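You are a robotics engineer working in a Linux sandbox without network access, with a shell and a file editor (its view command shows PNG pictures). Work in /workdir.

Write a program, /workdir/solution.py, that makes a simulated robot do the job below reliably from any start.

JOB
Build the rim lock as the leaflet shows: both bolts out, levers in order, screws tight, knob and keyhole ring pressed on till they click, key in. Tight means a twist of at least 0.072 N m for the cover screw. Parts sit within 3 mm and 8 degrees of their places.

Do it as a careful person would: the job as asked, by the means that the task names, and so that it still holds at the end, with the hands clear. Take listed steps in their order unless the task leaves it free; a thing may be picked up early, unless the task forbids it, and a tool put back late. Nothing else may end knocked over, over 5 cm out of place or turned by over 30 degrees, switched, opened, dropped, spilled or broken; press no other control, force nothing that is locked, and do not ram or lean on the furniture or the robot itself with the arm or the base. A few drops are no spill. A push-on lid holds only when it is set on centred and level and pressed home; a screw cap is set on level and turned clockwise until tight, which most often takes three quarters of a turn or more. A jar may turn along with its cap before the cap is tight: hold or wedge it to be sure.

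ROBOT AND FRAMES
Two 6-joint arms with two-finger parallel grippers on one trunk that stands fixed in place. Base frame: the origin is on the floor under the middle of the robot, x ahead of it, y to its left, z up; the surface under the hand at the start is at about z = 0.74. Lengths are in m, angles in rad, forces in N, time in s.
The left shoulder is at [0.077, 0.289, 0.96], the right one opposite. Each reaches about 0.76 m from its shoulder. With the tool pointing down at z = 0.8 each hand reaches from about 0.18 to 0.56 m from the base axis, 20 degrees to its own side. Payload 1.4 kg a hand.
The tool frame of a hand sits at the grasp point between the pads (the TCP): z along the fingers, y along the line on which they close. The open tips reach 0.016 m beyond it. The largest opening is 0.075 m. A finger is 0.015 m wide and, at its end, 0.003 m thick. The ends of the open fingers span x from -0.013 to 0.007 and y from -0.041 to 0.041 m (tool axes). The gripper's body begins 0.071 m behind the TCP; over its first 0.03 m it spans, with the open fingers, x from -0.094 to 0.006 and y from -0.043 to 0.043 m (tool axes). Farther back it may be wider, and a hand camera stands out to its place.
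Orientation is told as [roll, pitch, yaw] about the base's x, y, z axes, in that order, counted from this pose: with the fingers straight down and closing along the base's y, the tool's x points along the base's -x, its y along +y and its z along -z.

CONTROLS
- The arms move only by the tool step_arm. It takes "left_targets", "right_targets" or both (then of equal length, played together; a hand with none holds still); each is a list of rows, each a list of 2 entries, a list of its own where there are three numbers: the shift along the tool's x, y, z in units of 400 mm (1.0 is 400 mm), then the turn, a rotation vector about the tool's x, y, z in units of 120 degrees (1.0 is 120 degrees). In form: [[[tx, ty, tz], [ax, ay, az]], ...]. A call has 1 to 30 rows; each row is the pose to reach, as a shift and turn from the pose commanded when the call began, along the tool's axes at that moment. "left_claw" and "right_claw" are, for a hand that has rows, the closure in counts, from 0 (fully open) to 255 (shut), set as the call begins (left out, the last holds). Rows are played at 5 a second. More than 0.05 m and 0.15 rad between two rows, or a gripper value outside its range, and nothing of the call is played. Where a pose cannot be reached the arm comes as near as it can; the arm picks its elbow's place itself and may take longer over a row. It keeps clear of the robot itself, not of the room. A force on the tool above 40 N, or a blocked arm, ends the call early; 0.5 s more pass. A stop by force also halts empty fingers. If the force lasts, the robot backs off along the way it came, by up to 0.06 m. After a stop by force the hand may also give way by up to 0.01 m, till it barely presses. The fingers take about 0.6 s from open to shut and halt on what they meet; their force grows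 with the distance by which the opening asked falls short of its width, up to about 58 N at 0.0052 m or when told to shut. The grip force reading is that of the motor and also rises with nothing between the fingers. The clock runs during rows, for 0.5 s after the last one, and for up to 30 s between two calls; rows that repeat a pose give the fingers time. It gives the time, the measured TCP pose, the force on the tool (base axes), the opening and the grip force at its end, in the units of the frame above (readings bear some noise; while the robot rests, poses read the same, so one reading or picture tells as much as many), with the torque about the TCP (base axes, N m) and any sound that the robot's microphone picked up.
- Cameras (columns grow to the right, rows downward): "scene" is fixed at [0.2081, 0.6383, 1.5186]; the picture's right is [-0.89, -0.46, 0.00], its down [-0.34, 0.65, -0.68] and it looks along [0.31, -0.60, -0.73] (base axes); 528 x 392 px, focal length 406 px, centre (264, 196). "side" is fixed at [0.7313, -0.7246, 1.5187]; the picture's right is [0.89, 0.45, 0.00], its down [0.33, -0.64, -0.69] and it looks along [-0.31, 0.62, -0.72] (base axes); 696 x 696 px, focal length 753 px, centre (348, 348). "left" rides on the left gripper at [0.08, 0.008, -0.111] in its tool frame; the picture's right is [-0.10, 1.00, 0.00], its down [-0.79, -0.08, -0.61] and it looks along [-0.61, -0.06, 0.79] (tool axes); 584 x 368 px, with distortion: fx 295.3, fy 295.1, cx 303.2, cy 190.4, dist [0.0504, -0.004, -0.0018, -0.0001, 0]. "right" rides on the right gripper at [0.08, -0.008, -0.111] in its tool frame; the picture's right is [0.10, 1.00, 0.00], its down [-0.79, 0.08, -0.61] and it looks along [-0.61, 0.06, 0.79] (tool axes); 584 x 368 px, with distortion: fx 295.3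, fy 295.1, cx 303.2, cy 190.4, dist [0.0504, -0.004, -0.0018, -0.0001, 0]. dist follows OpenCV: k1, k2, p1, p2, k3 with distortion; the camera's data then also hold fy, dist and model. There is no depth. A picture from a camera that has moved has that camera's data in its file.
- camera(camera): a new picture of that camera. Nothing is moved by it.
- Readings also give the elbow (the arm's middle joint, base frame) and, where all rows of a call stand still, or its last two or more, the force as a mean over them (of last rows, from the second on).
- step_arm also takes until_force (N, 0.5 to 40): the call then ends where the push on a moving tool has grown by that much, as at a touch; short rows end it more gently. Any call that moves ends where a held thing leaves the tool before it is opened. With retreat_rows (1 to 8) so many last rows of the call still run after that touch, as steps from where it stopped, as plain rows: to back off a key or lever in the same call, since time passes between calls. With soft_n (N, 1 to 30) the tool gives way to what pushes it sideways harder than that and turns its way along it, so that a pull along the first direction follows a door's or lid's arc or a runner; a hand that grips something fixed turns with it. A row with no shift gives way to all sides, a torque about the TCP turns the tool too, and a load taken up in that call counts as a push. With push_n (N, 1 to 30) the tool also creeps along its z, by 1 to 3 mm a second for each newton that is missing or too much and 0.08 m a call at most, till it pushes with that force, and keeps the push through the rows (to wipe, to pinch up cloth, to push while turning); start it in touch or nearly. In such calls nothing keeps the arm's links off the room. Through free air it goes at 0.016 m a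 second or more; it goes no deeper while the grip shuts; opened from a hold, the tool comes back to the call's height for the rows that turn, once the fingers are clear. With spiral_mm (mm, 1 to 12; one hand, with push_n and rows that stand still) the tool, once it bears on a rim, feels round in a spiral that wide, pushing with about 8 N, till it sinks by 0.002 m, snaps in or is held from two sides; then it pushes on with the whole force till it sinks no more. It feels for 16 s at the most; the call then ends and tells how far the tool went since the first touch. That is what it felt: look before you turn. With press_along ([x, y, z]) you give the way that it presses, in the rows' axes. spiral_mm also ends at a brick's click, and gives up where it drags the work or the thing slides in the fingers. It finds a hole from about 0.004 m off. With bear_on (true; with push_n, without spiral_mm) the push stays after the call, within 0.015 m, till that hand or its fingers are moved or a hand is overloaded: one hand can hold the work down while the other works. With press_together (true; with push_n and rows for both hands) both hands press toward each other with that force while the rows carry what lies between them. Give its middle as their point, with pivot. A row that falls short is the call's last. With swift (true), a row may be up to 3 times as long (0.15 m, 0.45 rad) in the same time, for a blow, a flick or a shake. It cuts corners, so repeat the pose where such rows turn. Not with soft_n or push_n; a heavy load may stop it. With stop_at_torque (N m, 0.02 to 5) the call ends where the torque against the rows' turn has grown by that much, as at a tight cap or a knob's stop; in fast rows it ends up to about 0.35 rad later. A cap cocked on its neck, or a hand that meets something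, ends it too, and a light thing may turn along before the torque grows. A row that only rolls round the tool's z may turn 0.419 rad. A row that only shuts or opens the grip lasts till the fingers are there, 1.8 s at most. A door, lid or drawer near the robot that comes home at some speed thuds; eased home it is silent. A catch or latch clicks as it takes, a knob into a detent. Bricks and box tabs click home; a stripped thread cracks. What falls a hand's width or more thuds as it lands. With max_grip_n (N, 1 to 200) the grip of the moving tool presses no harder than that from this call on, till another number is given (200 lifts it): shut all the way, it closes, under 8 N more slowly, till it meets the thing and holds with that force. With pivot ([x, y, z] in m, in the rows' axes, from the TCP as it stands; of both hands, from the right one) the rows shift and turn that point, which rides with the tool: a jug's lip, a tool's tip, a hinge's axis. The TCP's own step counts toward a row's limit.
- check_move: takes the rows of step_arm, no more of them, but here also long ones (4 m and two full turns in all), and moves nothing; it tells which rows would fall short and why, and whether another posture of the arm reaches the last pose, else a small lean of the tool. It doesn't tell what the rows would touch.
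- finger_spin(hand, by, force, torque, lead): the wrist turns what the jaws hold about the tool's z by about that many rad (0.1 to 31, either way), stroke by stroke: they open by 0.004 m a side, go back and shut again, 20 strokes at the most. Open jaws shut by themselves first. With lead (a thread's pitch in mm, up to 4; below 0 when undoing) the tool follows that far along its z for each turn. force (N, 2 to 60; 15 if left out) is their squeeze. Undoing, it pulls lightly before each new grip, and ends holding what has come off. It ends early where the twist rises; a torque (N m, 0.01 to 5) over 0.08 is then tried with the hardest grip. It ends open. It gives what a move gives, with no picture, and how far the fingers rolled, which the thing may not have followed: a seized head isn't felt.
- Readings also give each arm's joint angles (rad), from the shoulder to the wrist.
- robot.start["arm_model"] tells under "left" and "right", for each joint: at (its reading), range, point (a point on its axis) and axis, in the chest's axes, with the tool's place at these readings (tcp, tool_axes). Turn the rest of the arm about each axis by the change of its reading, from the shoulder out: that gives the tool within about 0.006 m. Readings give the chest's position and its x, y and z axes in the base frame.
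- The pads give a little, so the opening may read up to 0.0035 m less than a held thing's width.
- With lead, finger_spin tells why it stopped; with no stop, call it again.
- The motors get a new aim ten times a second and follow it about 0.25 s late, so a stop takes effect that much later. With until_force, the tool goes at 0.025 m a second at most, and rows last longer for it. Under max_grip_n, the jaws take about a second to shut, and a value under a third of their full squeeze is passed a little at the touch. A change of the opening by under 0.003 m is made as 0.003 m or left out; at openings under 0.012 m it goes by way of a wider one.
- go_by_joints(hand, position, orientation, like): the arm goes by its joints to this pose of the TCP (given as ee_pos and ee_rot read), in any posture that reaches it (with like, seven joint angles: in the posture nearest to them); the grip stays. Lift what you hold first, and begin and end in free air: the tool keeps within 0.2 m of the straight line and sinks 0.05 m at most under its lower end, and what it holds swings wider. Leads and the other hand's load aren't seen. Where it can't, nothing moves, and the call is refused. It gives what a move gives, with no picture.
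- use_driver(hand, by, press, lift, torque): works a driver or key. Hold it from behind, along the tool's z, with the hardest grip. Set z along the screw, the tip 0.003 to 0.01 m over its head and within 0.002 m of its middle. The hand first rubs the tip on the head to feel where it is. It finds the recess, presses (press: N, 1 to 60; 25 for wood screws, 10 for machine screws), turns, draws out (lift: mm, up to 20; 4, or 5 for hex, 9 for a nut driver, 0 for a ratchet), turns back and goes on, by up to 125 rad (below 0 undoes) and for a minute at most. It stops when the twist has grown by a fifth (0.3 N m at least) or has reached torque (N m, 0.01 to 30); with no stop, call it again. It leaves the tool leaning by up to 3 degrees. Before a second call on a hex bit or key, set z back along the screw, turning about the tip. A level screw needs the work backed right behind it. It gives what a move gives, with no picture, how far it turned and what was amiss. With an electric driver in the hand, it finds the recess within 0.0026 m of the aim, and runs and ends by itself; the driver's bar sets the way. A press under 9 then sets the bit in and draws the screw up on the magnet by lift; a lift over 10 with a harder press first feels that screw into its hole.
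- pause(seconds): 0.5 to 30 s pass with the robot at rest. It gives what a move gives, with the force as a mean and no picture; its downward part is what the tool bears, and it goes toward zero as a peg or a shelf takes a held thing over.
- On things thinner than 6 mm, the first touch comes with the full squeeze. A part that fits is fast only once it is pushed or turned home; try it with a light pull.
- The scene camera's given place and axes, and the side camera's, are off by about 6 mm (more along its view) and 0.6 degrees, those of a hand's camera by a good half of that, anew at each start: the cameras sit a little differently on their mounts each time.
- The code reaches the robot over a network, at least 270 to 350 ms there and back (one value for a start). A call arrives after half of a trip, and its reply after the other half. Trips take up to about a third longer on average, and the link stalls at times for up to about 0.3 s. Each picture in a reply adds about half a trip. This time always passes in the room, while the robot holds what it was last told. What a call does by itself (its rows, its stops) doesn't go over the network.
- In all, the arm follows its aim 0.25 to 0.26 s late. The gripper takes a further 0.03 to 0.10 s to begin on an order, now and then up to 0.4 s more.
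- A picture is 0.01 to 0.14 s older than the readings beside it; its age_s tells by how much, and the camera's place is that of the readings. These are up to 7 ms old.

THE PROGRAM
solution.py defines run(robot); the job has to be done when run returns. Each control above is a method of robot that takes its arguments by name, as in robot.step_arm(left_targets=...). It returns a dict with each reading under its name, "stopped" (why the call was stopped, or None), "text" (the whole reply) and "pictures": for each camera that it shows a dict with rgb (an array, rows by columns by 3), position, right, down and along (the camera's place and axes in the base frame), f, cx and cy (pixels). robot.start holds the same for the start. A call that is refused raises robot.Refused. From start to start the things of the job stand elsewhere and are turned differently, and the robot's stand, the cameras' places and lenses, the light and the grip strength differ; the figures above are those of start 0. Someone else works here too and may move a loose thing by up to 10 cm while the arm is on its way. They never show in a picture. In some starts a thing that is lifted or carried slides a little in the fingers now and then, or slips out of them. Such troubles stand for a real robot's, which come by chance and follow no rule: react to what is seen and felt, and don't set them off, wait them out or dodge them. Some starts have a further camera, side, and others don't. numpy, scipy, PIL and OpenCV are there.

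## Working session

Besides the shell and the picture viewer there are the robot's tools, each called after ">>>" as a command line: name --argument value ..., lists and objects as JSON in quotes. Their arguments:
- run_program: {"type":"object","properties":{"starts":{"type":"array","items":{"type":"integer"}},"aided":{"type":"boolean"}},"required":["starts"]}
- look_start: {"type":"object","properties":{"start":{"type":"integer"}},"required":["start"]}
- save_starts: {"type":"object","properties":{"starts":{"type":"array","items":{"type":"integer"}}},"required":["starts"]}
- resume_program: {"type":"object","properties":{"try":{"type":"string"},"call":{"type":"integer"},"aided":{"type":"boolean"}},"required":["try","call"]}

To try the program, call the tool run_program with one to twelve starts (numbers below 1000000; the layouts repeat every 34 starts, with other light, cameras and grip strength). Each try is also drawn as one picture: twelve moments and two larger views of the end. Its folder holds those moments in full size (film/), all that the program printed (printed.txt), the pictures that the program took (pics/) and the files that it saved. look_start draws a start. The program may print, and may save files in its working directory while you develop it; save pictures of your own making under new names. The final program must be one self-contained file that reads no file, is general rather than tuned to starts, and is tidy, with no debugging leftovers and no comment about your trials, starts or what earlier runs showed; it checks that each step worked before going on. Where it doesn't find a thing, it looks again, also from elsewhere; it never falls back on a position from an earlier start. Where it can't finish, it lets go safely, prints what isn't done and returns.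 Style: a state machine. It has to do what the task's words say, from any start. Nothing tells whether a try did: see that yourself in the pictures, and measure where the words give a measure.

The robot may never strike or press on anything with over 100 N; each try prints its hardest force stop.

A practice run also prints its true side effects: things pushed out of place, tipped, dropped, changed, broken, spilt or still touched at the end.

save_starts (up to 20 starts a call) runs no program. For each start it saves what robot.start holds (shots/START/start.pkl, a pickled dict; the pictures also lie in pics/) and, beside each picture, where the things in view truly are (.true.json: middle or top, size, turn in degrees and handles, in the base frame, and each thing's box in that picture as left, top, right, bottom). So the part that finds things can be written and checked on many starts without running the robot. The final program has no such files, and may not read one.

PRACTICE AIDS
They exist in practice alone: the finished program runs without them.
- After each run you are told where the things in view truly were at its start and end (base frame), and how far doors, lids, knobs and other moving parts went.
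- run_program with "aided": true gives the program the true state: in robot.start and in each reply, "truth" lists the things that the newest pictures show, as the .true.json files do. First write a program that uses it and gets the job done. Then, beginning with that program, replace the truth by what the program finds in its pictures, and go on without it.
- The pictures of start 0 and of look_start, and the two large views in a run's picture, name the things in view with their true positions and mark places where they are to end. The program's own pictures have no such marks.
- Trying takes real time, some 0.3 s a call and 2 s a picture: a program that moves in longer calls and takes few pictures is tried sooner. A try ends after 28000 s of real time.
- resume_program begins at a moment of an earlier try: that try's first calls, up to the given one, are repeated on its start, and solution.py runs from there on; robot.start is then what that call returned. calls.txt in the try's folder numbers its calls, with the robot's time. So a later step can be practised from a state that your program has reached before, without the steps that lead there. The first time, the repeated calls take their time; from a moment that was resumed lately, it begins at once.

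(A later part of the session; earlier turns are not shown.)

```bash
cd /workdir && cat src/l_job.py
```

```text
# ---------------------------------------------------------------- the job

class Job:
    """The state machine. Each state is a method that returns the next one, or None at the end."""
    PATIENCE = 12

    def __init__(self, robot):
        self.robot = robot
        self.bench = Bench([Arm(robot, side) for side in ("right", "left")])
        self.part = self.plan = self.hold = self.hunt = None
        self.setbacks, self.uncovered = 0, False

    def step(self, state):
        """Runs one state. A setback leads to recovery, and too many with one part to giving up."""
        try:
            return state()
        except (Setback, ValueError, self.robot.Refused) as setback:
            print(f"{state.__name__}: {setback}")
            self.setbacks += 1
            return self.recover if self.setbacks <= self.PATIENCE else self.give_up

    @property
    def due(self):
        """The part whose turn it is."""
        return next((part for part in self.bench.parts if not part.fitted), None)

    @property
    def home(self):
        return self.bench.case.where @ self.part.home

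    @property
    def leniency(self):
        """With each setback, a little less has to show of a part for it to count as seen."""
        return max(0.9 ** self.setbacks, 0.6)

    # ---- getting hold of a part

    def survey(self):
        for arm in self.bench.arms:
            arm.park()
        self.bench.survey()
        return self.next_part

    def next_part(self):
        self.part = self.due
        if not self.part:
            return self.finish
        return self.find if self.part.where is None or self.part.tumbled else self.choose

    def sighted(self, view):
        """Corrects the pose of the lying part by a close picture, and tells whether that shows it."""
        part = self.part
        doubt = sigmas((1.5, 1.5, 1), (2, 2, 3)) if part.tumbled else sigmas((1.5, 1.5, 0.5), (0.3, 0.3, 3))
        yaws = [0] if part.is_round(part.where) else steps(9, 3)
        score, where = track(self.bench.match([view], part, part.where), part.at_rest(part.where), pose(part.middle),
                             doubt, (steps(7, 1), steps(7, 1), [0], [0], [0], yaws))
        if score > self.leniency * part.least_score:
            part.where = where
        return part.where is where

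    def confirm(self, view):
        if not self.sighted(view):
            raise Setback(f"the {self.part.name} is not where it was")

    def choose(self):
        if self.part is not self.due:
            return self.next_part
        self.part.where = self.part.at_rest(self.part.where)
        self.plan = Planner(self.bench, self.part).best()
        if not np.isfinite(self.plan.cost):
            raise Setback(f"no hand can get at the {self.part.name}")
        return self.pick if self.plan.grip.slack else self.drag

    def drag(self):
        arm, part, grip = self.bench.use(self.plan.arm), self.part, self.plan.grip
        arm.set_opening(grip.width)
        arm.travel(shifted(part.where @ grip.tool, 20 * Z))
        self.confirm(arm.look())
        arm.move(shifted(part.where @ grip.tool, 3 * Z), 4.0)
        arm.drag(self.plan.drag)
        return self.dragged

    def tow(self):
        arm, opening = self.plan.arm, self.plan.arm.opening
        arm.set_opening(0, 6)
        arm.move(shifted(arm.tool, self.plan.drag), 5.0)
        arm.set_opening(opening)
        arm.move(shifted(arm.tool, 35 * way_in(arm.tool)), 8.0)
        return self.dragged

    def dragged(self):
        self.part.where = shifted(self.part.where, self.plan.drag)
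        self.setbacks += 1
        return self.find if self.setbacks <= self.PATIENCE else self.give_up

    def pick(self):
        arm, part, grip = self.bench.use(self.plan.arm), self.part, self.plan.grip
        way, expected = way_in(part.where @ grip.tool), part.middle
        opening = roomiest_opening(part.where @ grip.tool, grip.width, grip.slack, self.bench.others())
        arm.set_opening(opening if opening >= grip.width + 11 else grip.width + 14)
        arm.travel(shifted(part.where @ grip.tool, 45 * way))
        self.confirm(arm.look())
        if opening < grip.width + 11:
            arm.set_opening(opening)
        arm.ease(shifted(part.where @ grip.tool, 18 * way))
        self.confirm(arm.look())
        arm.land(part.where @ grip.tool, way, 12, self.aim_again)
        if self.plan.drag is not None:
            return self.tow
        sight = unit(part.middle - (arm.tool @ arm.mount)[:3, 3])
        if arm.height(arm.tool) < 4.5 and not part.tumbled and (sight[2] > -0.42 or part.failed_grips):
            self.aim_from_table(expected, unit(sight * (1, 1, 0)))
        self.take_hold(arm, grip, part.where)
        self.hold.inspect(arm.look())
        arm.move(shifted(arm.tool, 45 * Z), 8.0)
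        self.see_held()
        return self.fit if self.plan.stop is None else self.hand_over if self.plan.taker else self.set_down

    def aim_again(self):
        self.sighted(self.plan.arm.look())
        return self.part.where @ self.plan.grip.tool

    def aim_from_table(self, expected, ahead):
        """Aims anew with the fingertips on the table, since a low camera takes an error of height for one of distance."""
        arm, part = self.plan.arm, self.part
        rise, view = arm.feel_table() * Z, arm.look()
        view.camera = shifted(view.camera, -rise)
        part.where = shifted(part.where, ahead * (ahead @ (expected - part.middle)))
        self.confirm(view)
        part.where = shifted(part.at_rest(part.where), rise)
        target = part.where @ self.plan.grip.tool
        arm.land(target, way_in(target), 12)

    def take_hold(self, arm, grip, where):
        hold = Hold(self.bench, arm, self.part, grip, where)
        if not hold.firm:
            raise Setback(f"the fingers missed the {self.part.name}")
        self.hold = hold

    def see_held(self):
        """Looks at the part in the fingers, and returns the picture."""
        view, hidden = self.hold.arm.look(), self.part.colour == "steel" and not self.hold.grip.final
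        if not self.hold.firm or self.hold.inspect(view) < (0 if hidden else 0.8 * self.leniency ** 3 * self.part.least_score):
            raise Setback(f"the {self.part.name} is not in the fingers as it should be")
        return view

    def let_go(self, way):
        hold, self.hold = self.hold, None
        hold.let_go(way)

    def set_down(self):
        hold, stop, part = self.hold, self.plan.stop, self.part
        self.bench.use(hold.arm).travel(hold.tool_for(shifted(stop, 35 * Z)))
        hold.inspect(hold.arm.look())
        hold.arm.ease(*[hold.tool_for(shifted(stop, height * Z)) for height in (7, 5, 3, 1, 0, -1, -1.5)], force=0.6)
        self.let_go(40 * way_in(hold.arm.tool))
        part.lay(part.where, 5)
        return self.choose if not part.tumbled and self.sighted(hold.arm.look()) else self.find

    def hand_over(self):
        giving, taker, grip, part = self.hold, self.plan.taker, self.plan.taker_grip, self.part
        giver = giving.arm
        giver.travel(giving.tool_for(self.plan.stop))
        self.see_held()
        where, fingers = giving.where, [(shape, giver.tool @ place) for shape, place in hand_shapes(giver.opening)]
        taker.set_opening(roomiest_opening(where @ grip.tool, grip.width, grip.slack, [(part.shape, where), *fingers]))
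        taker.travel(where @ grip.tool @ pose(-45 * Z))
        for back in (18, 0):
            where = giving.seen_from(taker.look())
            taker.land(where @ grip.tool @ pose(-back * Z), -taker.tool[:3, 2], 10)
        self.take_hold(taker, grip, where)
        giving.let_go(-45 * giver.tool[:3, 2])
        self.hold.seen_from(giver.look())
        giver.park()
        self.see_held()
        return self.fit

    # ---- putting it in

    def sight_home(self):
        view = self.see_held()
        return self.bench.sight_lock(view, (self.part.shape, self.hold.where)) @ self.part.home

    def fit(self):
        hold, part, arm = self.hold, self.part, self.hold.arm
        if not Planner(self.bench, part).face_home(hold):
            raise Setback(f"the {part.name} sits badly in the fingers")
        arm.travel(hold.tool_for(shifted(self.home, Z * (part.entry + 18))))
        home = self.sight_home()
        for _ in range(4):
            arm.ease(hold.tool_for(shifted(home, Z * (part.entry + 7))))
            home = self.sight_home()
            if hold.feel_in(home):
                if part.slides:
                    hold.line_up(home)
                self.let_go(Z * (part.entry + 22))
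                part.where = shifted(self.home, Z * (4 if part.finish == "screw" else 0))
                return self.fasten
        raise Setback(f"the {part.name} would not go in")

    def fasten(self):
        if self.part.fast or not self.part.finish:
            return self.check
        return self.screw_down if self.part.finish == "screw" else self.press_home

    def press_home(self):
        part = self.part
        plan = Planner(self.bench, part).for_pressing()
        if not np.isfinite(plan.cost):
            raise Setback(f"no hand can press the {part.name} on")
        arm, grip = self.bench.use(plan.arm), plan.grip
        arm.set_opening(grip.width + grip.slack)
        arm.travel(shifted(self.home @ grip.tool, 25 * Z))
        home = shifted(self.bench.sight_lock(arm.look()) @ part.home, Z)
        arm.land(home @ grip.tool, Z, 12)
        self.take_hold(arm, grip, home)
        arm.press()
        if not arm.clicked:
            raise Setback(f"the {part.name} did not click")
        self.let_go(Z * (part.entry + 22))
        return self.check

    def screw_down(self):
        spinner = Spinner(self.bench, self.part, self.leniency)
        height = spinner.measure()
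        for rounds in range(7):
            spinner.run_down(max(height, 1.0))
            height = spinner.measure()
            if height < 2 + 0.3 * rounds and spinner.tighten():
                self.part.fast = True
                return self.check
        raise Setback(f"the {self.part.name} would not tighten")

    def check(self):
        hunt = Hunt(self.bench, self.part, self.leniency)
        if not hunt.at_home():
            raise Setback(f"the {self.part.name} is not seen in its place")
        return self.accept(hunt)

    def accept(self, hunt):
        """Notes the part as fitted, and how the lock looks with it."""
        self.part.where, self.part.fitted = self.home, True
        self.bench.lock_views = [hunt.revisit(before).keep(self.bench.things) for before in self.bench.lock_views]
        self.plan, self.setbacks = None, 0
        return self.next_part

    # ---- setbacks

    def recover(self):
        """Gets the empty hands clear. A part that is still held is set down, and any other is looked for."""
        if self.plan:
            self.part.failed_grips += [grip.tool for grip in (self.plan.grip, self.plan.taker_grip) if grip]
            self.plan = None
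        if self.hold:
            self.hold.arm.take(self.robot.pause(seconds=1))
            if not self.hold.firm:
                self.part.where, self.hold = self.hold.where, None
        for arm in self.bench.arms:
            if not arm.parked and not (self.hold and self.hold.arm is arm):
                arm.withdraw()
        if self.part:
            return self.put_back if self.hold else self.find
        return self.next_part if self.bench.lock_views else self.survey

    def put_back(self):
        self.plan = Plan(stop=Planner(self.bench, self.part).way_down(self.hold))
        return self.set_down

    def find(self):
        part, cover = self.part, self.bench.named["cover"]
        if part.where is not None:
            part.last_seen = part.where
        hunt = self.hunt = self.hunt or Hunt(self.bench, part, self.leniency)
        sure, self.hunt = hunt.find(), None
        if not (sure or self.uncovered or cover.fitted or cover.where is None):
            return self.uncover
        hunt.settle()
        if not part.is_in(self.home):
            return self.choose
        return self.fasten if part.finish and not part.fast else self.accept(hunt)

    def uncover(self):
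        """Sets the cover aside, since what is missing may lie under it."""
        missing, self.part, self.uncovered = self.part, self.bench.named["cover"], True
        missing.last_seen = self.part.where
        self.plan = Planner(self.bench, self.part).aside()
        return self.pick if np.isfinite(self.plan.cost) else self.next_part

    def give_up(self):
        """Sets down what is held, gets the hands clear and says what is left to do."""
        if self.hold and self.step(self.put_back) == self.set_down:
            self.step(self.set_down)
        self.hold = None
        self.step(self.recover)
        self.step(self.finish)
        print("Not done:", ", ".join(part.name for part in self.bench.parts if not part.fitted) or "parking the hands")

    def finish(self):
        for arm in self.bench.arms:
            arm.park()


def run(robot):
    job = Job(robot)
    state = job.survey
    while state:
        state = job.step(state)
```

```bash
cd /workdir && cat src/j_plan.py && cat src/f_arm.py
```

```text
# ---------------------------------------------------------------- choosing hands and grips

RELEASE = 3.5
HAND = hand_points(0)
SPREAD = hand_points(1) - HAND
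SIGHT = np.linspace((80, 0, -111), (5, 0, 16), 10)
MARGIN = np.clip(-HAND[:, 2] - 10, 0, 35) / 5


def moved(tools, by):
    tools = tools.copy()
    tools[..., :3, 3] += by
    return tools


def hand_at(tools, openings):
    return apply_each(tools, HAND + SPREAD * np.asarray(openings)[..., None, None])


def roomiest_opening(tool, width, least, things):
    """The opening, at least so much over a part's width, that leaves the fingers most room from it and from other things."""
    openings = np.minimum(width + np.arange(least, max(17, least + 1), 1.5), WIDEST)
    points = hand_at(tool[None], openings)
    dip = np.maximum(TABLE + 0.5 - points[..., 2].min(1), 0)
    return openings[np.min([gaps(points, things).min(1), (openings - width) / 2, 9 - 3 * dip], axis=0).argmax()]


def with_twins(part, grips):
    return [Grip(twin @ grip.tool, grip.width, grip.slack, grip.cost, grip.final) for twin in part.twins for grip in grips]


def columns(grips):
    return (np.array([getattr(grip, key) for grip in grips]) for key in ("tool", "width", "slack", "cost", "final"))


def spread_out(tools, costs, count):
    """Indices of up to so many cheap grips that differ in their attitudes."""
    costs, chosen = costs.copy(), []
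    while len(chosen) < count and np.isfinite(costs).any():
        chosen.append(costs.argmin())
        likeness = (tools[:, :3, :3] * tools[chosen[-1], :3, :3]).sum((1, 2))
        costs += np.exp((likeness - 3) * 8)
        costs[chosen[-1]] = np.inf
    return np.array(chosen, int)


@dataclass
class Plan:
    """A hand takes a part and puts it home, or sets it down at `stop`, or holds it out there for the other.

    With `drag` it only draws the part that far along the bench, under a fingertip if the grip has no slack.
    """
    cost: float = np.inf
    arm: Arm = None
    grip: Grip = None
    stop: np.ndarray = None
    taker: Arm = None
    taker_grip: Grip = None
    drag: np.ndarray = None


def cheapest(*plans):
    return min(plans, key=lambda plan: plan.cost, default=Plan())


class Planner:
    """Weighs all grips of a part by reach and clearance, for each hand and each way to its home."""
    RELAY, HANDOVER, DRAG = 3.0, 3.5, 11.0
    MEETING = np.array([330.0, 0.0, TABLE + 190])

    def __init__(self, bench, part):
        self.bench, self.part, self.others = bench, part, bench.others(part)
        grips = [g for g in part.grips if (part.shape.gap(hand_at(g.tool, g.width + g.slack)) - MARGIN).min() > 0.4]
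        self.grips = with_twins(part, grips)
        self.tools, self.widths, self.slacks, self.own, final = columns(self.grips)
        self.own += part.shunned(self.tools)
        self.home = {}
        for arm in bench.arms:
            costs = np.full(len(final), np.inf)
            costs[final] = self.home_costs(arm, self.tools[final], self.widths[final])
            self.home[arm] = np.tile(costs.reshape(len(part.twins), -1).min(0), len(part.twins))

    # ---- what a pose of the hand costs

    def reach_costs(self, arm, tools, rise):
        leeway = np.minimum(arm.leeway(tools), arm.leeway(moved(tools, rise)))
        strain = 1 / np.maximum(leeway, 1)
        return np.where(leeway > 2, 4 * strain + 30 * strain ** 2 + 2.5 * (1 + tools[..., 2, 2]), np.inf)

    def costs(self, arm, tools, widths, slacks, rise, most=400):
        """The cost of each pose of the hand, which comes to it from `rise` away."""
        costs = self.reach_costs(arm, tools, rise)
        ok = np.isfinite(costs) & (platform_gap(apply_each(tools, SIGHT)) > 0).all(1)
        heights = tools[ok, 2, :3] @ HAND.T + tools[ok, 2, :3] @ SPREAD.T * widths[ok, None] + tools[ok, 2, 3:]
        ok[ok] = (heights - MARGIN > TABLE - 0.6).all(1)
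        rise = np.broadcast_to(rise, (len(tools), 3))
        for some in np.array_split(np.flatnonzero(ok), ok.sum() // most + 1):
            points = hand_at(tools[some], (widths + slacks)[some])
            spare = (platform_gap(points) - 2 * MARGIN).min(1)
            clear = np.min([gaps(points + share * rise[some, None], self.others) for share in (0, 0.2, 0.5)], axis=0)
            free = (self.bench.leaflet_gap(points) > MARGIN).all(1) & (clear > MARGIN / 3).all(1) & (spare > 2)
            room = (clear - MARGIN).min(1)
            cluttered = (self.bench.clutter.gap(points) < MARGIN + 1).mean(1)
            dip = np.maximum(TABLE - points[..., 2].min(1), 0)
            costs[some] += (np.where(free, np.where(room > 0, np.maximum(3 - room, 0) ** 2 / 4, 10 - room), np.inf)
                            + 4 * np.sqrt(cluttered) + (dip / 1.5) ** 2 + (np.maximum(14 - spare, 0) / 4) ** 2)
        return np.where(ok, costs, np.inf)

    def home_costs(self, arm, tools, widths, lift=0.0):
        home = shifted(self.bench.case.where @ self.part.home, Z * (self.part.drop + lift))
        steepness = unit(apply_each(home @ tools, SIGHT[:1])[:, 0] - apply(home, self.part.tip))[:, 2]
        return (self.costs(arm, home @ tools, widths, RELEASE, Z * (self.part.entry + 15)) + 2 * (1 - steepness)
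                + 30 / np.maximum(arm.leeway(home @ tools), 1) ** 2)

    def pick_costs(self, arm, where, among=slice(None)):
        tools = where @ self.tools[among]
        return self.costs(arm, tools, self.widths[among], self.slacks[among], 30 * way_in(tools)) + self.own[among]

    def down_costs(self, arm, places, tools, widths):
        """What it costs to set the part down in some grips, and by how much it falls as the fingers touch first."""
        falls = np.maximum(TABLE - hand_at(places @ tools, widths)[..., 2].min(1), 0)
        return self.costs(arm, moved(places @ tools, falls[:, None] * Z), widths, 8, 35 * Z) + falls / 3, falls

    # ---- the ways home

    def without_stop(self, picks):
        plans = []
        for arm, costs in picks.items():
            g = np.argmin(costs + self.home[arm])
            plans.append(Plan(costs[g] + self.home[arm][g], arm, self.grips[g]))
        return cheapest(*plans)

    def handovers(self, arm, among):
        """For each of some grips, the best plan that passes the part on to the other hand."""
        taker = next(other for other in self.bench.arms if other is not arm)
        onward = self.home[taker] + self.own
        takes = spread_out(self.tools, onward, 40)
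        attitudes = Rotation.random(700, random_state=0).as_matrix()
        stops = np.array([pose(self.MEETING - r @ self.part.shape.centre, r) for r in attitudes])
        give, take = (self.reach_costs(a, t := stops[:, None] @ self.tools[k], -45 * t[..., :3, 2])
                      + 3 * np.maximum(a.sign * t[..., 1, 2] + 0.4, 0) for a, k in ((arm, among), (taker, takes)))
        plans = []
        for column, g in enumerate(among):
            giver = [(shape, self.tools[g] @ where) for shape, where in hand_shapes(self.widths[g] + RELEASE)]
            room = np.min([(gaps(hand_at(self.tools[takes] @ pose(-Z * back), (self.widths + self.slacks)[takes]), giver)
                            - MARGIN).min(1, initial=99) for back in (0, 15)], axis=0)
            total = give[:, column, None] + take + onward[takes] + np.where(room > 0.5, 3 / np.maximum(room, 0.5), np.inf)
            plans.append(Plan())
            if np.isfinite(total).any():
                stop, t = np.unravel_index(total.argmin(), total.shape)
                plans[-1] = Plan(total.min() + self.HANDOVER, arm, self.grips[g], stops[stop], taker, self.grips[takes[t]])
        return plans

    def with_handover(self, picks):
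        plans = []
        for arm, costs in picks.items():
            among = spread_out(self.tools, costs, 25)
            for g, plan in zip(among, self.handovers(arm, among)):
                plan.cost += costs[g]
                plans.append(plan)
        return cheapest(*plans)

    def free_places(self, rest):
        """Poses on the table, in one attitude, with room all round."""
        rng, clutter = np.random.default_rng(len(self.part.failed_grips)), self.bench.clutter
        spots = rng.uniform((250, -400, 0), (520, 400, 360), (2500, 3))
        places = np.array([flat(x, y, TABLE, yaw) @ rest for x, y, yaw in spots])
        points = apply_each(places, self.part.shape.some(60 + self.part.shape.area // 200))
        room = np.minimum(gaps(points, self.others), clutter.gap(points)).min(1)
        room[np.minimum(clutter.inward(points) - 35, points[..., 0] - 225).min(1) < 0] = -np.inf
        return places[room > min(11, room.max() - 0.1)][:600]

    def with_relay(self, picks, rest, onward):
        """The best plan that sets the part down, in that attitude, where a hand can take it better."""
        places = self.free_places(rest)
        upright = 3 * (1 + (rest @ self.tools)[:, 2, 2])
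        firsts = {arm: spread_out(self.tools, costs + upright, 30) for arm, costs in picks.items()}
        seconds = {arm: spread_out(self.tools, costs + self.own + upright, 40) for arm, costs in onward.items()}
        rough = sum(np.min([(self.reach_costs(arm, places[:, None] @ self.tools[among], 45 * Z) + costs[arm][among])
                            .min(1, initial=np.inf) for arm, among in side.items()], axis=0)
                    for side, costs in ((firsts, picks), (seconds, onward)))
        size = np.ptp(apply(rest, self.part.shape.skin), axis=0)
        best, wobble = Plan(), max(size[2] / size[:2].min() - 3, 0)
        for place in places[np.argsort(rough)[:25]]:
            again = min((self.pick_costs(arm, place, among) + onward[arm][among]).min(initial=np.inf)
                        for arm, among in seconds.items())
            for arm, among in firsts.items():
                costs, falls = self.down_costs(arm, place, self.tools[among], self.widths[among])
                total = picks[arm][among] + costs + again + self.RELAY + wobble
                if total.min(initial=np.inf) < best.cost:
                    k = total.argmin()
                    best = Plan(total[k], arm, self.grips[among[k]], shifted(place, falls[k] * Z))
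        return best

    def drags(self):
        """The shifts along the bench that have room, and what taking the part costs after each."""
        part, clutter = self.part, self.bench.clutter
        points = apply(part.where, part.shape.some(80))
        among = np.flatnonzero((part.where @ self.tools)[:, 2, 2] < -0.5)
        among = among[::len(among) // 700 + 1]
        for by in (turn(Z, yaw) @ X * length for yaw in range(0, 360, 30) for length in (25, 55, 90)):
            swept = points + np.linspace(by / 6, by, 8)[:, None] + Z
            room = np.min([clutter.gap(swept[-1]), clutter.inward(swept[-1]) - 20, swept[-1, :, 0] - 215])
            if min(gaps(swept, self.others).min(), room) > 0:
                cost = min(self.pick_costs(arm, shifted(part.where, by), among).min(initial=np.inf) for arm in self.bench.arms)
                yield by, min(cost, 20 + (part.middle + by)[0] / 50) + np.linalg.norm(by) / 40

    def touches(self, arm, opening):
        """Grips that lay a fingertip on the part's crest."""
        part = self.part
        skin = apply(part.where, part.shape.skin)
        crest = skin[skin[:, 2] > skin[:, 2].max() - 1.5]
        spot = crest[np.argmin(np.linalg.norm(crest - arm.linkage.base, axis=1) + 2 * np.linalg.norm(crest - part.middle, axis=1))]
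        turns = Rotation.random(5000, random_state=len(part.failed_grips)).as_matrix()
        turns = turns[(turns[:, 2, 2] < -0.3) & (turns[:, 2, 0] < 0.6)]
        tips = hand_points(opening)[:20] @ np.swapaxes(turns, 1, 2)
        lowest = np.exp(tips[..., 2:].min(1, keepdims=True) - tips[..., 2:])
        return [Grip(inv(part.where) @ pose(spot - tip, r), opening, 0, opening / 50, False)
                for tip, r in zip((tips * lowest).sum(1) / lowest.sum(1), turns)]

    def with_drag(self):
        """The best plan that draws the part along the bench to where it can be taken."""
        part, plans = self.part, []
        drags = sorted(self.drags(), key=lambda drag: drag[1])[:5]
        for arm in self.bench.arms:
            grips = self.touches(arm, 0.0) + self.touches(arm, WIDEST) + with_twins(part, part.tows)
            tools, widths, slacks, own, _ = columns(grips)
            costs = self.costs(arm, part.where @ tools, widths, slacks, 20 * Z) + own + part.shunned(tools)
            among = np.argsort(costs)[:120]
            for by, onward in drags:
                total = costs[among] + sum(self.costs(arm, shifted(part.where, share * by) @ tools[among], widths[among],
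                                                      slacks[among], 20 * Z) for share in (0.5, 1)) / 4
                plans.append(Plan(total.min() + onward + self.DRAG + 2 * len(part.found_at), arm,
                                  grips[among[total.argmin()]], drag=by))
        return cheapest(*plans)

    def for_pressing(self):
        """The hand and grip that take the part most nearly upright in its home."""
        home = self.bench.case.where @ self.part.home
        slants = np.degrees(np.arccos(np.clip(-(home @ self.tools)[:, 2, 2], -1, 1)))
        return self.without_stop({arm: self.pick_costs(arm, home) + slants for arm in self.bench.arms})

    def aside(self):
        """The best plan that only sets the part down somewhere else."""
        picks = {arm: self.pick_costs(arm, self.part.where) for arm in self.bench.arms}
        return self.with_relay(picks, lying(self.part.shape), self.home)

    def best(self):
        part = self.part
        picks = {arm: self.pick_costs(arm, part.where) for arm in self.bench.arms}
        upright = lying(part.shape, part.nearest_rest(part.where)[:3, :3])
        plan = self.without_stop(picks)
        if plan.cost > self.RELAY + 1.5:
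            plan = cheapest(plan, self.with_relay(picks, upright, self.home))
        if plan.cost > self.HANDOVER + 3:
            plan = cheapest(plan, self.with_handover(picks))
        if not np.isfinite(plan.cost):
            rest = lying(part.shape, part.where[:3, :3])
            onward = {arm: np.full(len(self.grips), np.inf) for arm in self.bench.arms}
            for arm, costs in onward.items():
                among = spread_out(self.tools, self.own + 10 * (1 + (rest @ self.tools)[:, 2, 2]), 25)
                costs[among] = [p.cost for p in self.handovers(arm, among)]
            plan = self.with_relay(picks, rest, onward)
        return plan if plan.cost < self.DRAG + 4 else cheapest(plan, self.with_drag())

    def face_home(self, hold):
        """Takes the held part as that of its twins which goes home best, and tells whether it can go home at all."""
        in_hands = hold.in_hand @ self.part.twins
        costs = self.home_costs(hold.arm, np.linalg.inv(in_hands), np.full(len(in_hands), hold.grip.width), 2.0)
        hold.in_hand, hold.seat = in_hands[costs.argmin()], hold.seat @ self.part.twins[costs.argmin()]
< truncated lines 273-381 >
...    self.reply = reply

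    # ---- readings and true poses

    def camera(self, reading, errors):
        joints = self.linkage.joints(reading)
        frames = self.linkage.frames(joints)
        weight = apply(reading, (-44, 0, -110))
        levers = [np.cross(f[:3, k], f[:3, 3] - weight)[2] for f, k in zip(frames[1:5], Linkage.AXES[1:5])]
        joints += errors[:6] + np.r_[0, errors[6:10] * levers, 0]
        camera = self.linkage.tool(joints) @ self.mount @ pose(errors[10:13], rot(errors[13:16]))
        return nudged(camera, errors[16:], self.linkage.base)

    def true_pose(self, reading):
        return self.camera(reading, self.errors) @ inv(self.mount)

    @property
    def tool(self):
        return self.true_pose(self.reading)

    def rough_joints(self, tools):
        shoulder = nudged(pose(), self.errors[16:], self.linkage.base)
        mount = self.mount @ pose(self.errors[10:13], rot(self.errors[13:16]))
        return self.linkage.joints(inv(shoulder) @ tools @ self.mount @ inv(mount)) - self.errors[:6]

    def leeway(self, tools):
        return self.linkage.leeway(self.rough_joints(tools))

    def drawn_in(self, tool):
        """A pose, or one a little nearer to the shoulder if the arm is too short for it."""
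        inward = unit((self.linkage.base - tool[:3, 3]) * (1, 1, 0))
        nearer = (shifted(tool, by * inward) for by in range(16))
        return next((near for near in nearer if self.rough_joints(near)[2] > self.linkage.STRETCHED + 0.02), tool)

    def reading_for(self, tool):
        tool = self.drawn_in(tool)
        if self.leeway(tool) < -3:
            raise Setback(f"a pose is out of the {self.side} arm's reach")
        reading = self.linkage.tool(self.rough_joints(tool))
        return reading @ inv(self.true_pose(reading)) @ tool

    # ---- moves

    def lose_aim(self):
        self.aim, self.aim_known = self.reading, False

    def try_play(self, aims, **options):
        """Commands a row of poses, given as the motors read them, and tells whether it was played to its end."""
        for chunk in np.array_split(np.array(aims), (len(aims) - 1) // 30 + 1):
            rows = [[list(s[:3, 3] / 400), list(np.degrees(rotvec(s[:3, :3])) / 120)] for s in inv(self.aim) @ chunk]
            self.take(self.robot.step_arm(**{f"{self.side}_targets": rows}, **options))
            self.aim = chunk[-1]
            if self.reply["stopped"] or "out of reach" in self.reply["text"]:
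                self.lose_aim()
                return False
        return True

    def play(self, aims, **options):
        if not self.try_play(aims, **options):
            raise Setback(self.reply["stopped"] or f"the {self.side} hand fell short of a pose")

    def compliance(self, tool, point=TIPS):
        """By how much each joint's aim has to lead for every newton that a point of the tool presses down."""
        frames = self.linkage.frames(self.rough_joints(self.drawn_in(tool)) + self.errors[:6])
        arms = [np.cross(apply(frames[-1], point) - f[:3, 3], f[:3, k])[2] for f, k in zip(frames, Linkage.AXES)]
        return np.nan_to_num(arms) / self.STIFFNESS

    def droop(self, tool):
        """By how much the load pulls each joint down."""
        return self.weight * self.compliance(tool, self.load.mean(0)) if self.weight else 0.0

    def aims_for(self, tools, forces=0.0, point=TIPS, lag=LAG):
        """Aims that take the hand from the first of some poses through the others, pressing down with some forces.

        Each leads its pose by as much as friction, the load and the force hold the joints back.
        """
        joints, lags = self.linkage.joints(np.array([self.reading_for(tool) for tool in tools])), [np.zeros(6)]
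        for turned in np.nan_to_num(np.diff(joints, axis=0)):
            lags.append(np.clip(lags[-1] + 2 * turned, -lag, lag))
        leads = np.array(lags) - self.droop(tools[-1]) + np.outer(forces, self.compliance(tools[-1], point))
        return list(self.linkage.tool(joints + leads)[1:])

    def move(self, target, stride=15.0, force=0.0):
        self.follow(self.aims_for(glide(self.tool, target, stride, True), force))

    def rock(self, aims, onward=0.0):
        """Plays aims that swing to and fro and die away, which centres the first joint in its play till it turns onward."""
        self.play(glide(self.aim, aims[0], 15.0) + aims[1:])
        self.play_taken = -onward
        self.take(self.reply)

    def ease(self, target, *onward, force=0.0):
        """Goes to a pose, shakes the friction out of the joints there, and goes on through some further poses."""
        tools = [target, *onward]
        first, last = (self.linkage.joints(self.reading_for(tool)) for tool in (target, tools[-1]))
        shake = self.linkage.tool(first - self.droop(target) + np.r_[self.SHAKE[-1:], self.SHAKE])
        forces = force * np.linspace(0, 1, len(tools)) ** 4
        self.rock([*shake, *self.aims_for(tools, forces, lag=self.FINAL_LAG)], last[0] - first[0])

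    def height(self, tool):
        """How far the lower fingertip is above the table."""
        return apply(tool, hand_points(self.opening))[:, 2].min() - TABLE

    def feel_table(self):
        """Lowers the fingertips till they bear on the table, and tells by how much that is higher than it should be."""
        self.move(shifted(self.tool, Z * (-3 - self.height(self.tool))), 1.0, 0.4)
        return min(self.height(self.tool), 2.0)

    def land(self, target, way, height, look_again=None):
        """Comes straight down on a pose, and again if the fingertips end too far off. They may stop short on the table."""
        short = max(1.3 - self.height(target), 0)
        lead = np.zeros(3)
        for attempt in range(6):
            goal = shifted(target, lead - min(2 * short, 2) * Z)
            self.ease(*glide(shifted(goal, height * way), goal, 4.0, True))
            miss = twist_between(self.tool, target, TIPS)[:3]
            miss[2] = min(miss[2] + short, 0) if short else miss[2]
            harmless = 0.4 * (miss @ target[:3, 1]) * target[:3, 1]
            if np.linalg.norm((miss - harmless) / (1.3, 1.3, 0.8)) < 1 + attempt / 5 or np.linalg.norm(miss) > 10:
                break
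            if look_again and miss[2] < -2.5:    # a finger may be standing on the part
                target = look_again()
            else:
                lead = np.clip(lead + 0.3 * miss, -1.5, 1.5)
        if np.linalg.norm(miss) > 4:
            raise Setback(f"something is in the way of the {self.side} hand")

    def press(self):
        """Presses straight down, harder and harder, till something clicks or the robot will press no more."""
        start, compliance = self.aim, self.compliance(self.tool)
        for force in (6, 10, 14, 18, 22, 26, 30, 33, 40):
            aim = self.linkage.tool(self.linkage.joints(start) + compliance * force)
            if not self.try_play(glide(self.aim, aim, 6.0) + [aim] * 2):
                return
            if self.clicked:
                break
        self.play(glide(self.aim, start, 10.0))

    def drag(self, by):
        """Bears lightly on what the fingertips touch, and draws it along."""
        start = self.tool
        self.move(start, force=3.0)
        self.move(shifted(start, by), 5.0, 3.0)
        self.move(shifted(self.tool, 20 * Z))

    def outline(self, joints):
        """Where the points of the hand and of its load truly are at some joint angles."""
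        return apply(self.true_pose(self.linkage.tool(joints)), np.vstack([hand_points(self.opening), self.load]))

    def lifted(self, joints, rise, back):
        """Joint angles with the tool that much higher and nearer. At its limits the arm draws in and the wrist gives way."""
        inward = -turn(Z, np.degrees(joints[0])) @ X
        options = self.linkage.joints(np.array([shifted(self.linkage.tool(joints), Z * rise + inward * (back + by))
                                                for by in np.linspace(0, rise, 8)]))
        bent = np.nan_to_num(options[:, 2], nan=-np.pi) > min(joints[2], self.linkage.STRETCHED + 0.06) - 1e-6
        chosen = options[bent.argmax()] if bent.any() else joints
        return np.clip(chosen, self.linkage.limits[:, 0] + 0.02, self.linkage.limits[:, 1] - 0.02)

    def route(self, start, end, level):
        """Joint angles for the way up, across and down. The hand and its load cross above a level, clear of the leaflet."""
        def climb(joints, back=0.0):
            rise = max(0.0, level - self.outline(joints)[:, 2].min())
            return [self.lifted(joints, by, back) for by in np.linspace(0, rise, int(rise / 20) + 2)]

        def leaflet_gap(way):
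            return min(self.ground.leaflet_gap(self.outline(joints)).min() for joints in way)

        up, down = climb(start), climb(end)
        sweep = np.linspace(up[-1], down[-1], int(np.abs(down[-1] - up[-1]).max() / 0.09) + 2)
        for back in range(0, 200, 30):
            across = [climb(joints, back)[-1] for joints in sweep]
            if leaflet_gap(across) > min(20, leaflet_gap([up[-1], down[-1]]) - 4):
                break
        return up, across, down[::-1]

    def travel(self, target):
        """Goes to a pose in free air, no higher than it takes to clear what lies beneath the way."""
        start, end = self.linkage.joints(self.reading), self.linkage.joints(self.reading_for(target))
        points = np.vstack([self.outline(joints) for joints in self.route(start, end, self.SAFE_HEIGHT)[1]])
        spare = (points[:, 2] - self.ground.roof(points)).min() - self.ground.HEADROOM
        up, across, down = self.route(start, end, self.SAFE_HEIGHT - max(spare, 0))
        if not self.aim_known:
            self.follow(self.linkage.tool(np.array(up)))
            self.regain_aim()
            up = up[-1:]
        self.follow(self.linkage.tool(np.array([*up[1:], *across, *down]) - self.droop(target)))

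    def unload(self):
        self.load, self.weight = np.zeros((0, 3)), 0.0

    def follow(self, poses):
        self.play([aim for a, b in zip([self.aim, *poses], poses) for aim in glide(a, b, 40.0)])

    def regain_aim(self):
        """Commands an absolute pose, so that the relative rows count from a known one."""
        angles = Rotation.from_matrix(self.aim[:3, :3] @ HAND_DOWN).as_euler("xyz")
        self.take(self.robot.go_by_joints(hand=self.side, position=list(self.aim[:3, 3] / 1000),
                                          orientation=list(angles)))
        self.aim_known = True

    def set_opening(self, width, force=200):
        claw = int(np.clip(round(255 * (1 - width / WIDEST)), 0, 255))
        for play in (self.try_play, self.play):
            if play([self.aim] * (4 if force > 8 else 8), max_grip_n=force, **{f"{self.side}_claw": claw}):
                break

    def open_wide(self):
        if self.opening < WIDEST - 1:
            self.set_opening(WIDEST)

    def withdraw(self):
        """Lets go of whatever the fingers may have caught, and takes them back and up as far as that can be done."""
        self.unload()
        self.try_play(glide(self.aim, self.reading))
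        self.set_opening(self.opening + 4)
        self.try_play(glide(self.aim, shifted(self.reading, 30 * way_in(self.reading)), 8.0))

    @property
    def rest(self):
        return pose((230, self.sign * 400, 960), turn(Z, self.sign * 20) @ HAND_DOWN)

    @property
    def parked(self):
        return np.linalg.norm((self.tool - self.rest)[:3, 3]) < 40

    def park(self):
        if not self.parked:
            self.travel(self.rest)

    # ---- pictures

    def place(self, view):
        """Sets the camera's pose, its colours and the hand's shapes of a picture by the present calibration."""
        view.camera, view.balance = self.camera(view.reading, self.errors), self.balance
        view.hand = [(shape, inv(self.mount) @ where) for shape, where in view.shapes]

    def look(self):
        self.take(self.robot.pause(seconds=0.5))
        view = View(self.robot.camera(camera=self.side)["pictures"][self.side])
        view.arm, view.reading, view.shapes = self, self.reading, hand_shapes(self.opening)
        self.place(view)
        return view

    def find_eye(self, pictures):
        """Measures where the camera sits on the hand, from the mean of some pictures of the open fingers."""
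        hand = pose(Z * 2 * TABLE)
        view = View(dict(pictures[0], rgb=np.mean([picture["rgb"] for picture in pictures], axis=0)), hand @ self.mount)
        match = Match([view], open_jaws(self.sign))
        jaws = match.search(hand, view.camera, steps(9, 0.6), steps(9, 0.6), steps(15, 1.5), [0], [0], [0])
        jaws = match.refine(jaws, view.camera, sigmas(4, 0.2), (2.5, 2, 1.5, 1, 0.7, 0.7, 0.7))
        self.mount = inv(jaws) @ view.camera

    def vantages(self, spot, distances):
        """Reachable poses from which the camera has a spot in plain sight, and how poor each view is."""
        sight = self.mount[:3, :3] @ unit(np.array([0, -0.27, 1]))
        tools = np.array([pose(spot - r @ (self.mount[:3, 3] + sight * d), r) for d in distances for r in self.ATTITUDES])
        slants = np.degrees(np.arccos(-tools[:, 2, :3] @ sight))
        flaws = np.maximum(slants, 22) + np.repeat(distances, len(self.ATTITUDES)) / 8 - min(distances) / 8
        ok = ((self.leeway(tools) > 5) & (self.rough_joints(tools)[:, 1] > self.FOLDED)
              & past_platform(spot - 10 * X, (tools @ self.mount)[:, :3, 3]))
        points = apply_each(tools[ok], hand_points(WIDEST)[::3])
        ok[ok] = ((points[..., 2] > self.ground.roof(points) + 35) & (self.ground.leaflet_gap(points) > 15)
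                  & (platform_gap(points) > 25)).all(1)
        return tools[ok], flaws[ok]

    def effort(self, tools):
        """Degrees by which the busiest joint has to turn to get to each pose."""
        return np.degrees(np.abs(self.rough_joints(tools) - self.linkage.joints(self.reading)).max(-1))

    def look_at(self, spot, distances):
        tools, flaws = self.vantages(spot, distances)
        if not len(tools):
            raise Setback(f"the {self.side} camera cannot be brought to a place")
        self.travel(tools[np.argmin(flaws + 0.25 * self.effort(tools))])
        return self.look()

    def stereo(self, spot, tools, flaws):
        """How poor the best pair of some vantages is that see a spot from well apart, and that pair."""
        if not len(tools):
            return np.inf, []
        sights = unit(apply_each(tools, self.mount[None, :3, 3])[:, 0] - spot)
        some = np.argsort(flaws + 0.05 * self.effort(tools))[:400]
        apart = np.degrees(np.arccos(np.clip(sights[some] @ sights[some].T, -1, 1)))
        joints = np.degrees(self.rough_joints(tools[some]))
        costs = (flaws[some, None] + flaws[some] + 1.5 * np.maximum(32 - apart, 0)
                 + 0.05 * np.abs(joints[:, None] - joints).max(-1))
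        return costs.min(), tools[some[list(np.unravel_index(costs.argmin(), costs.shape))]]
```

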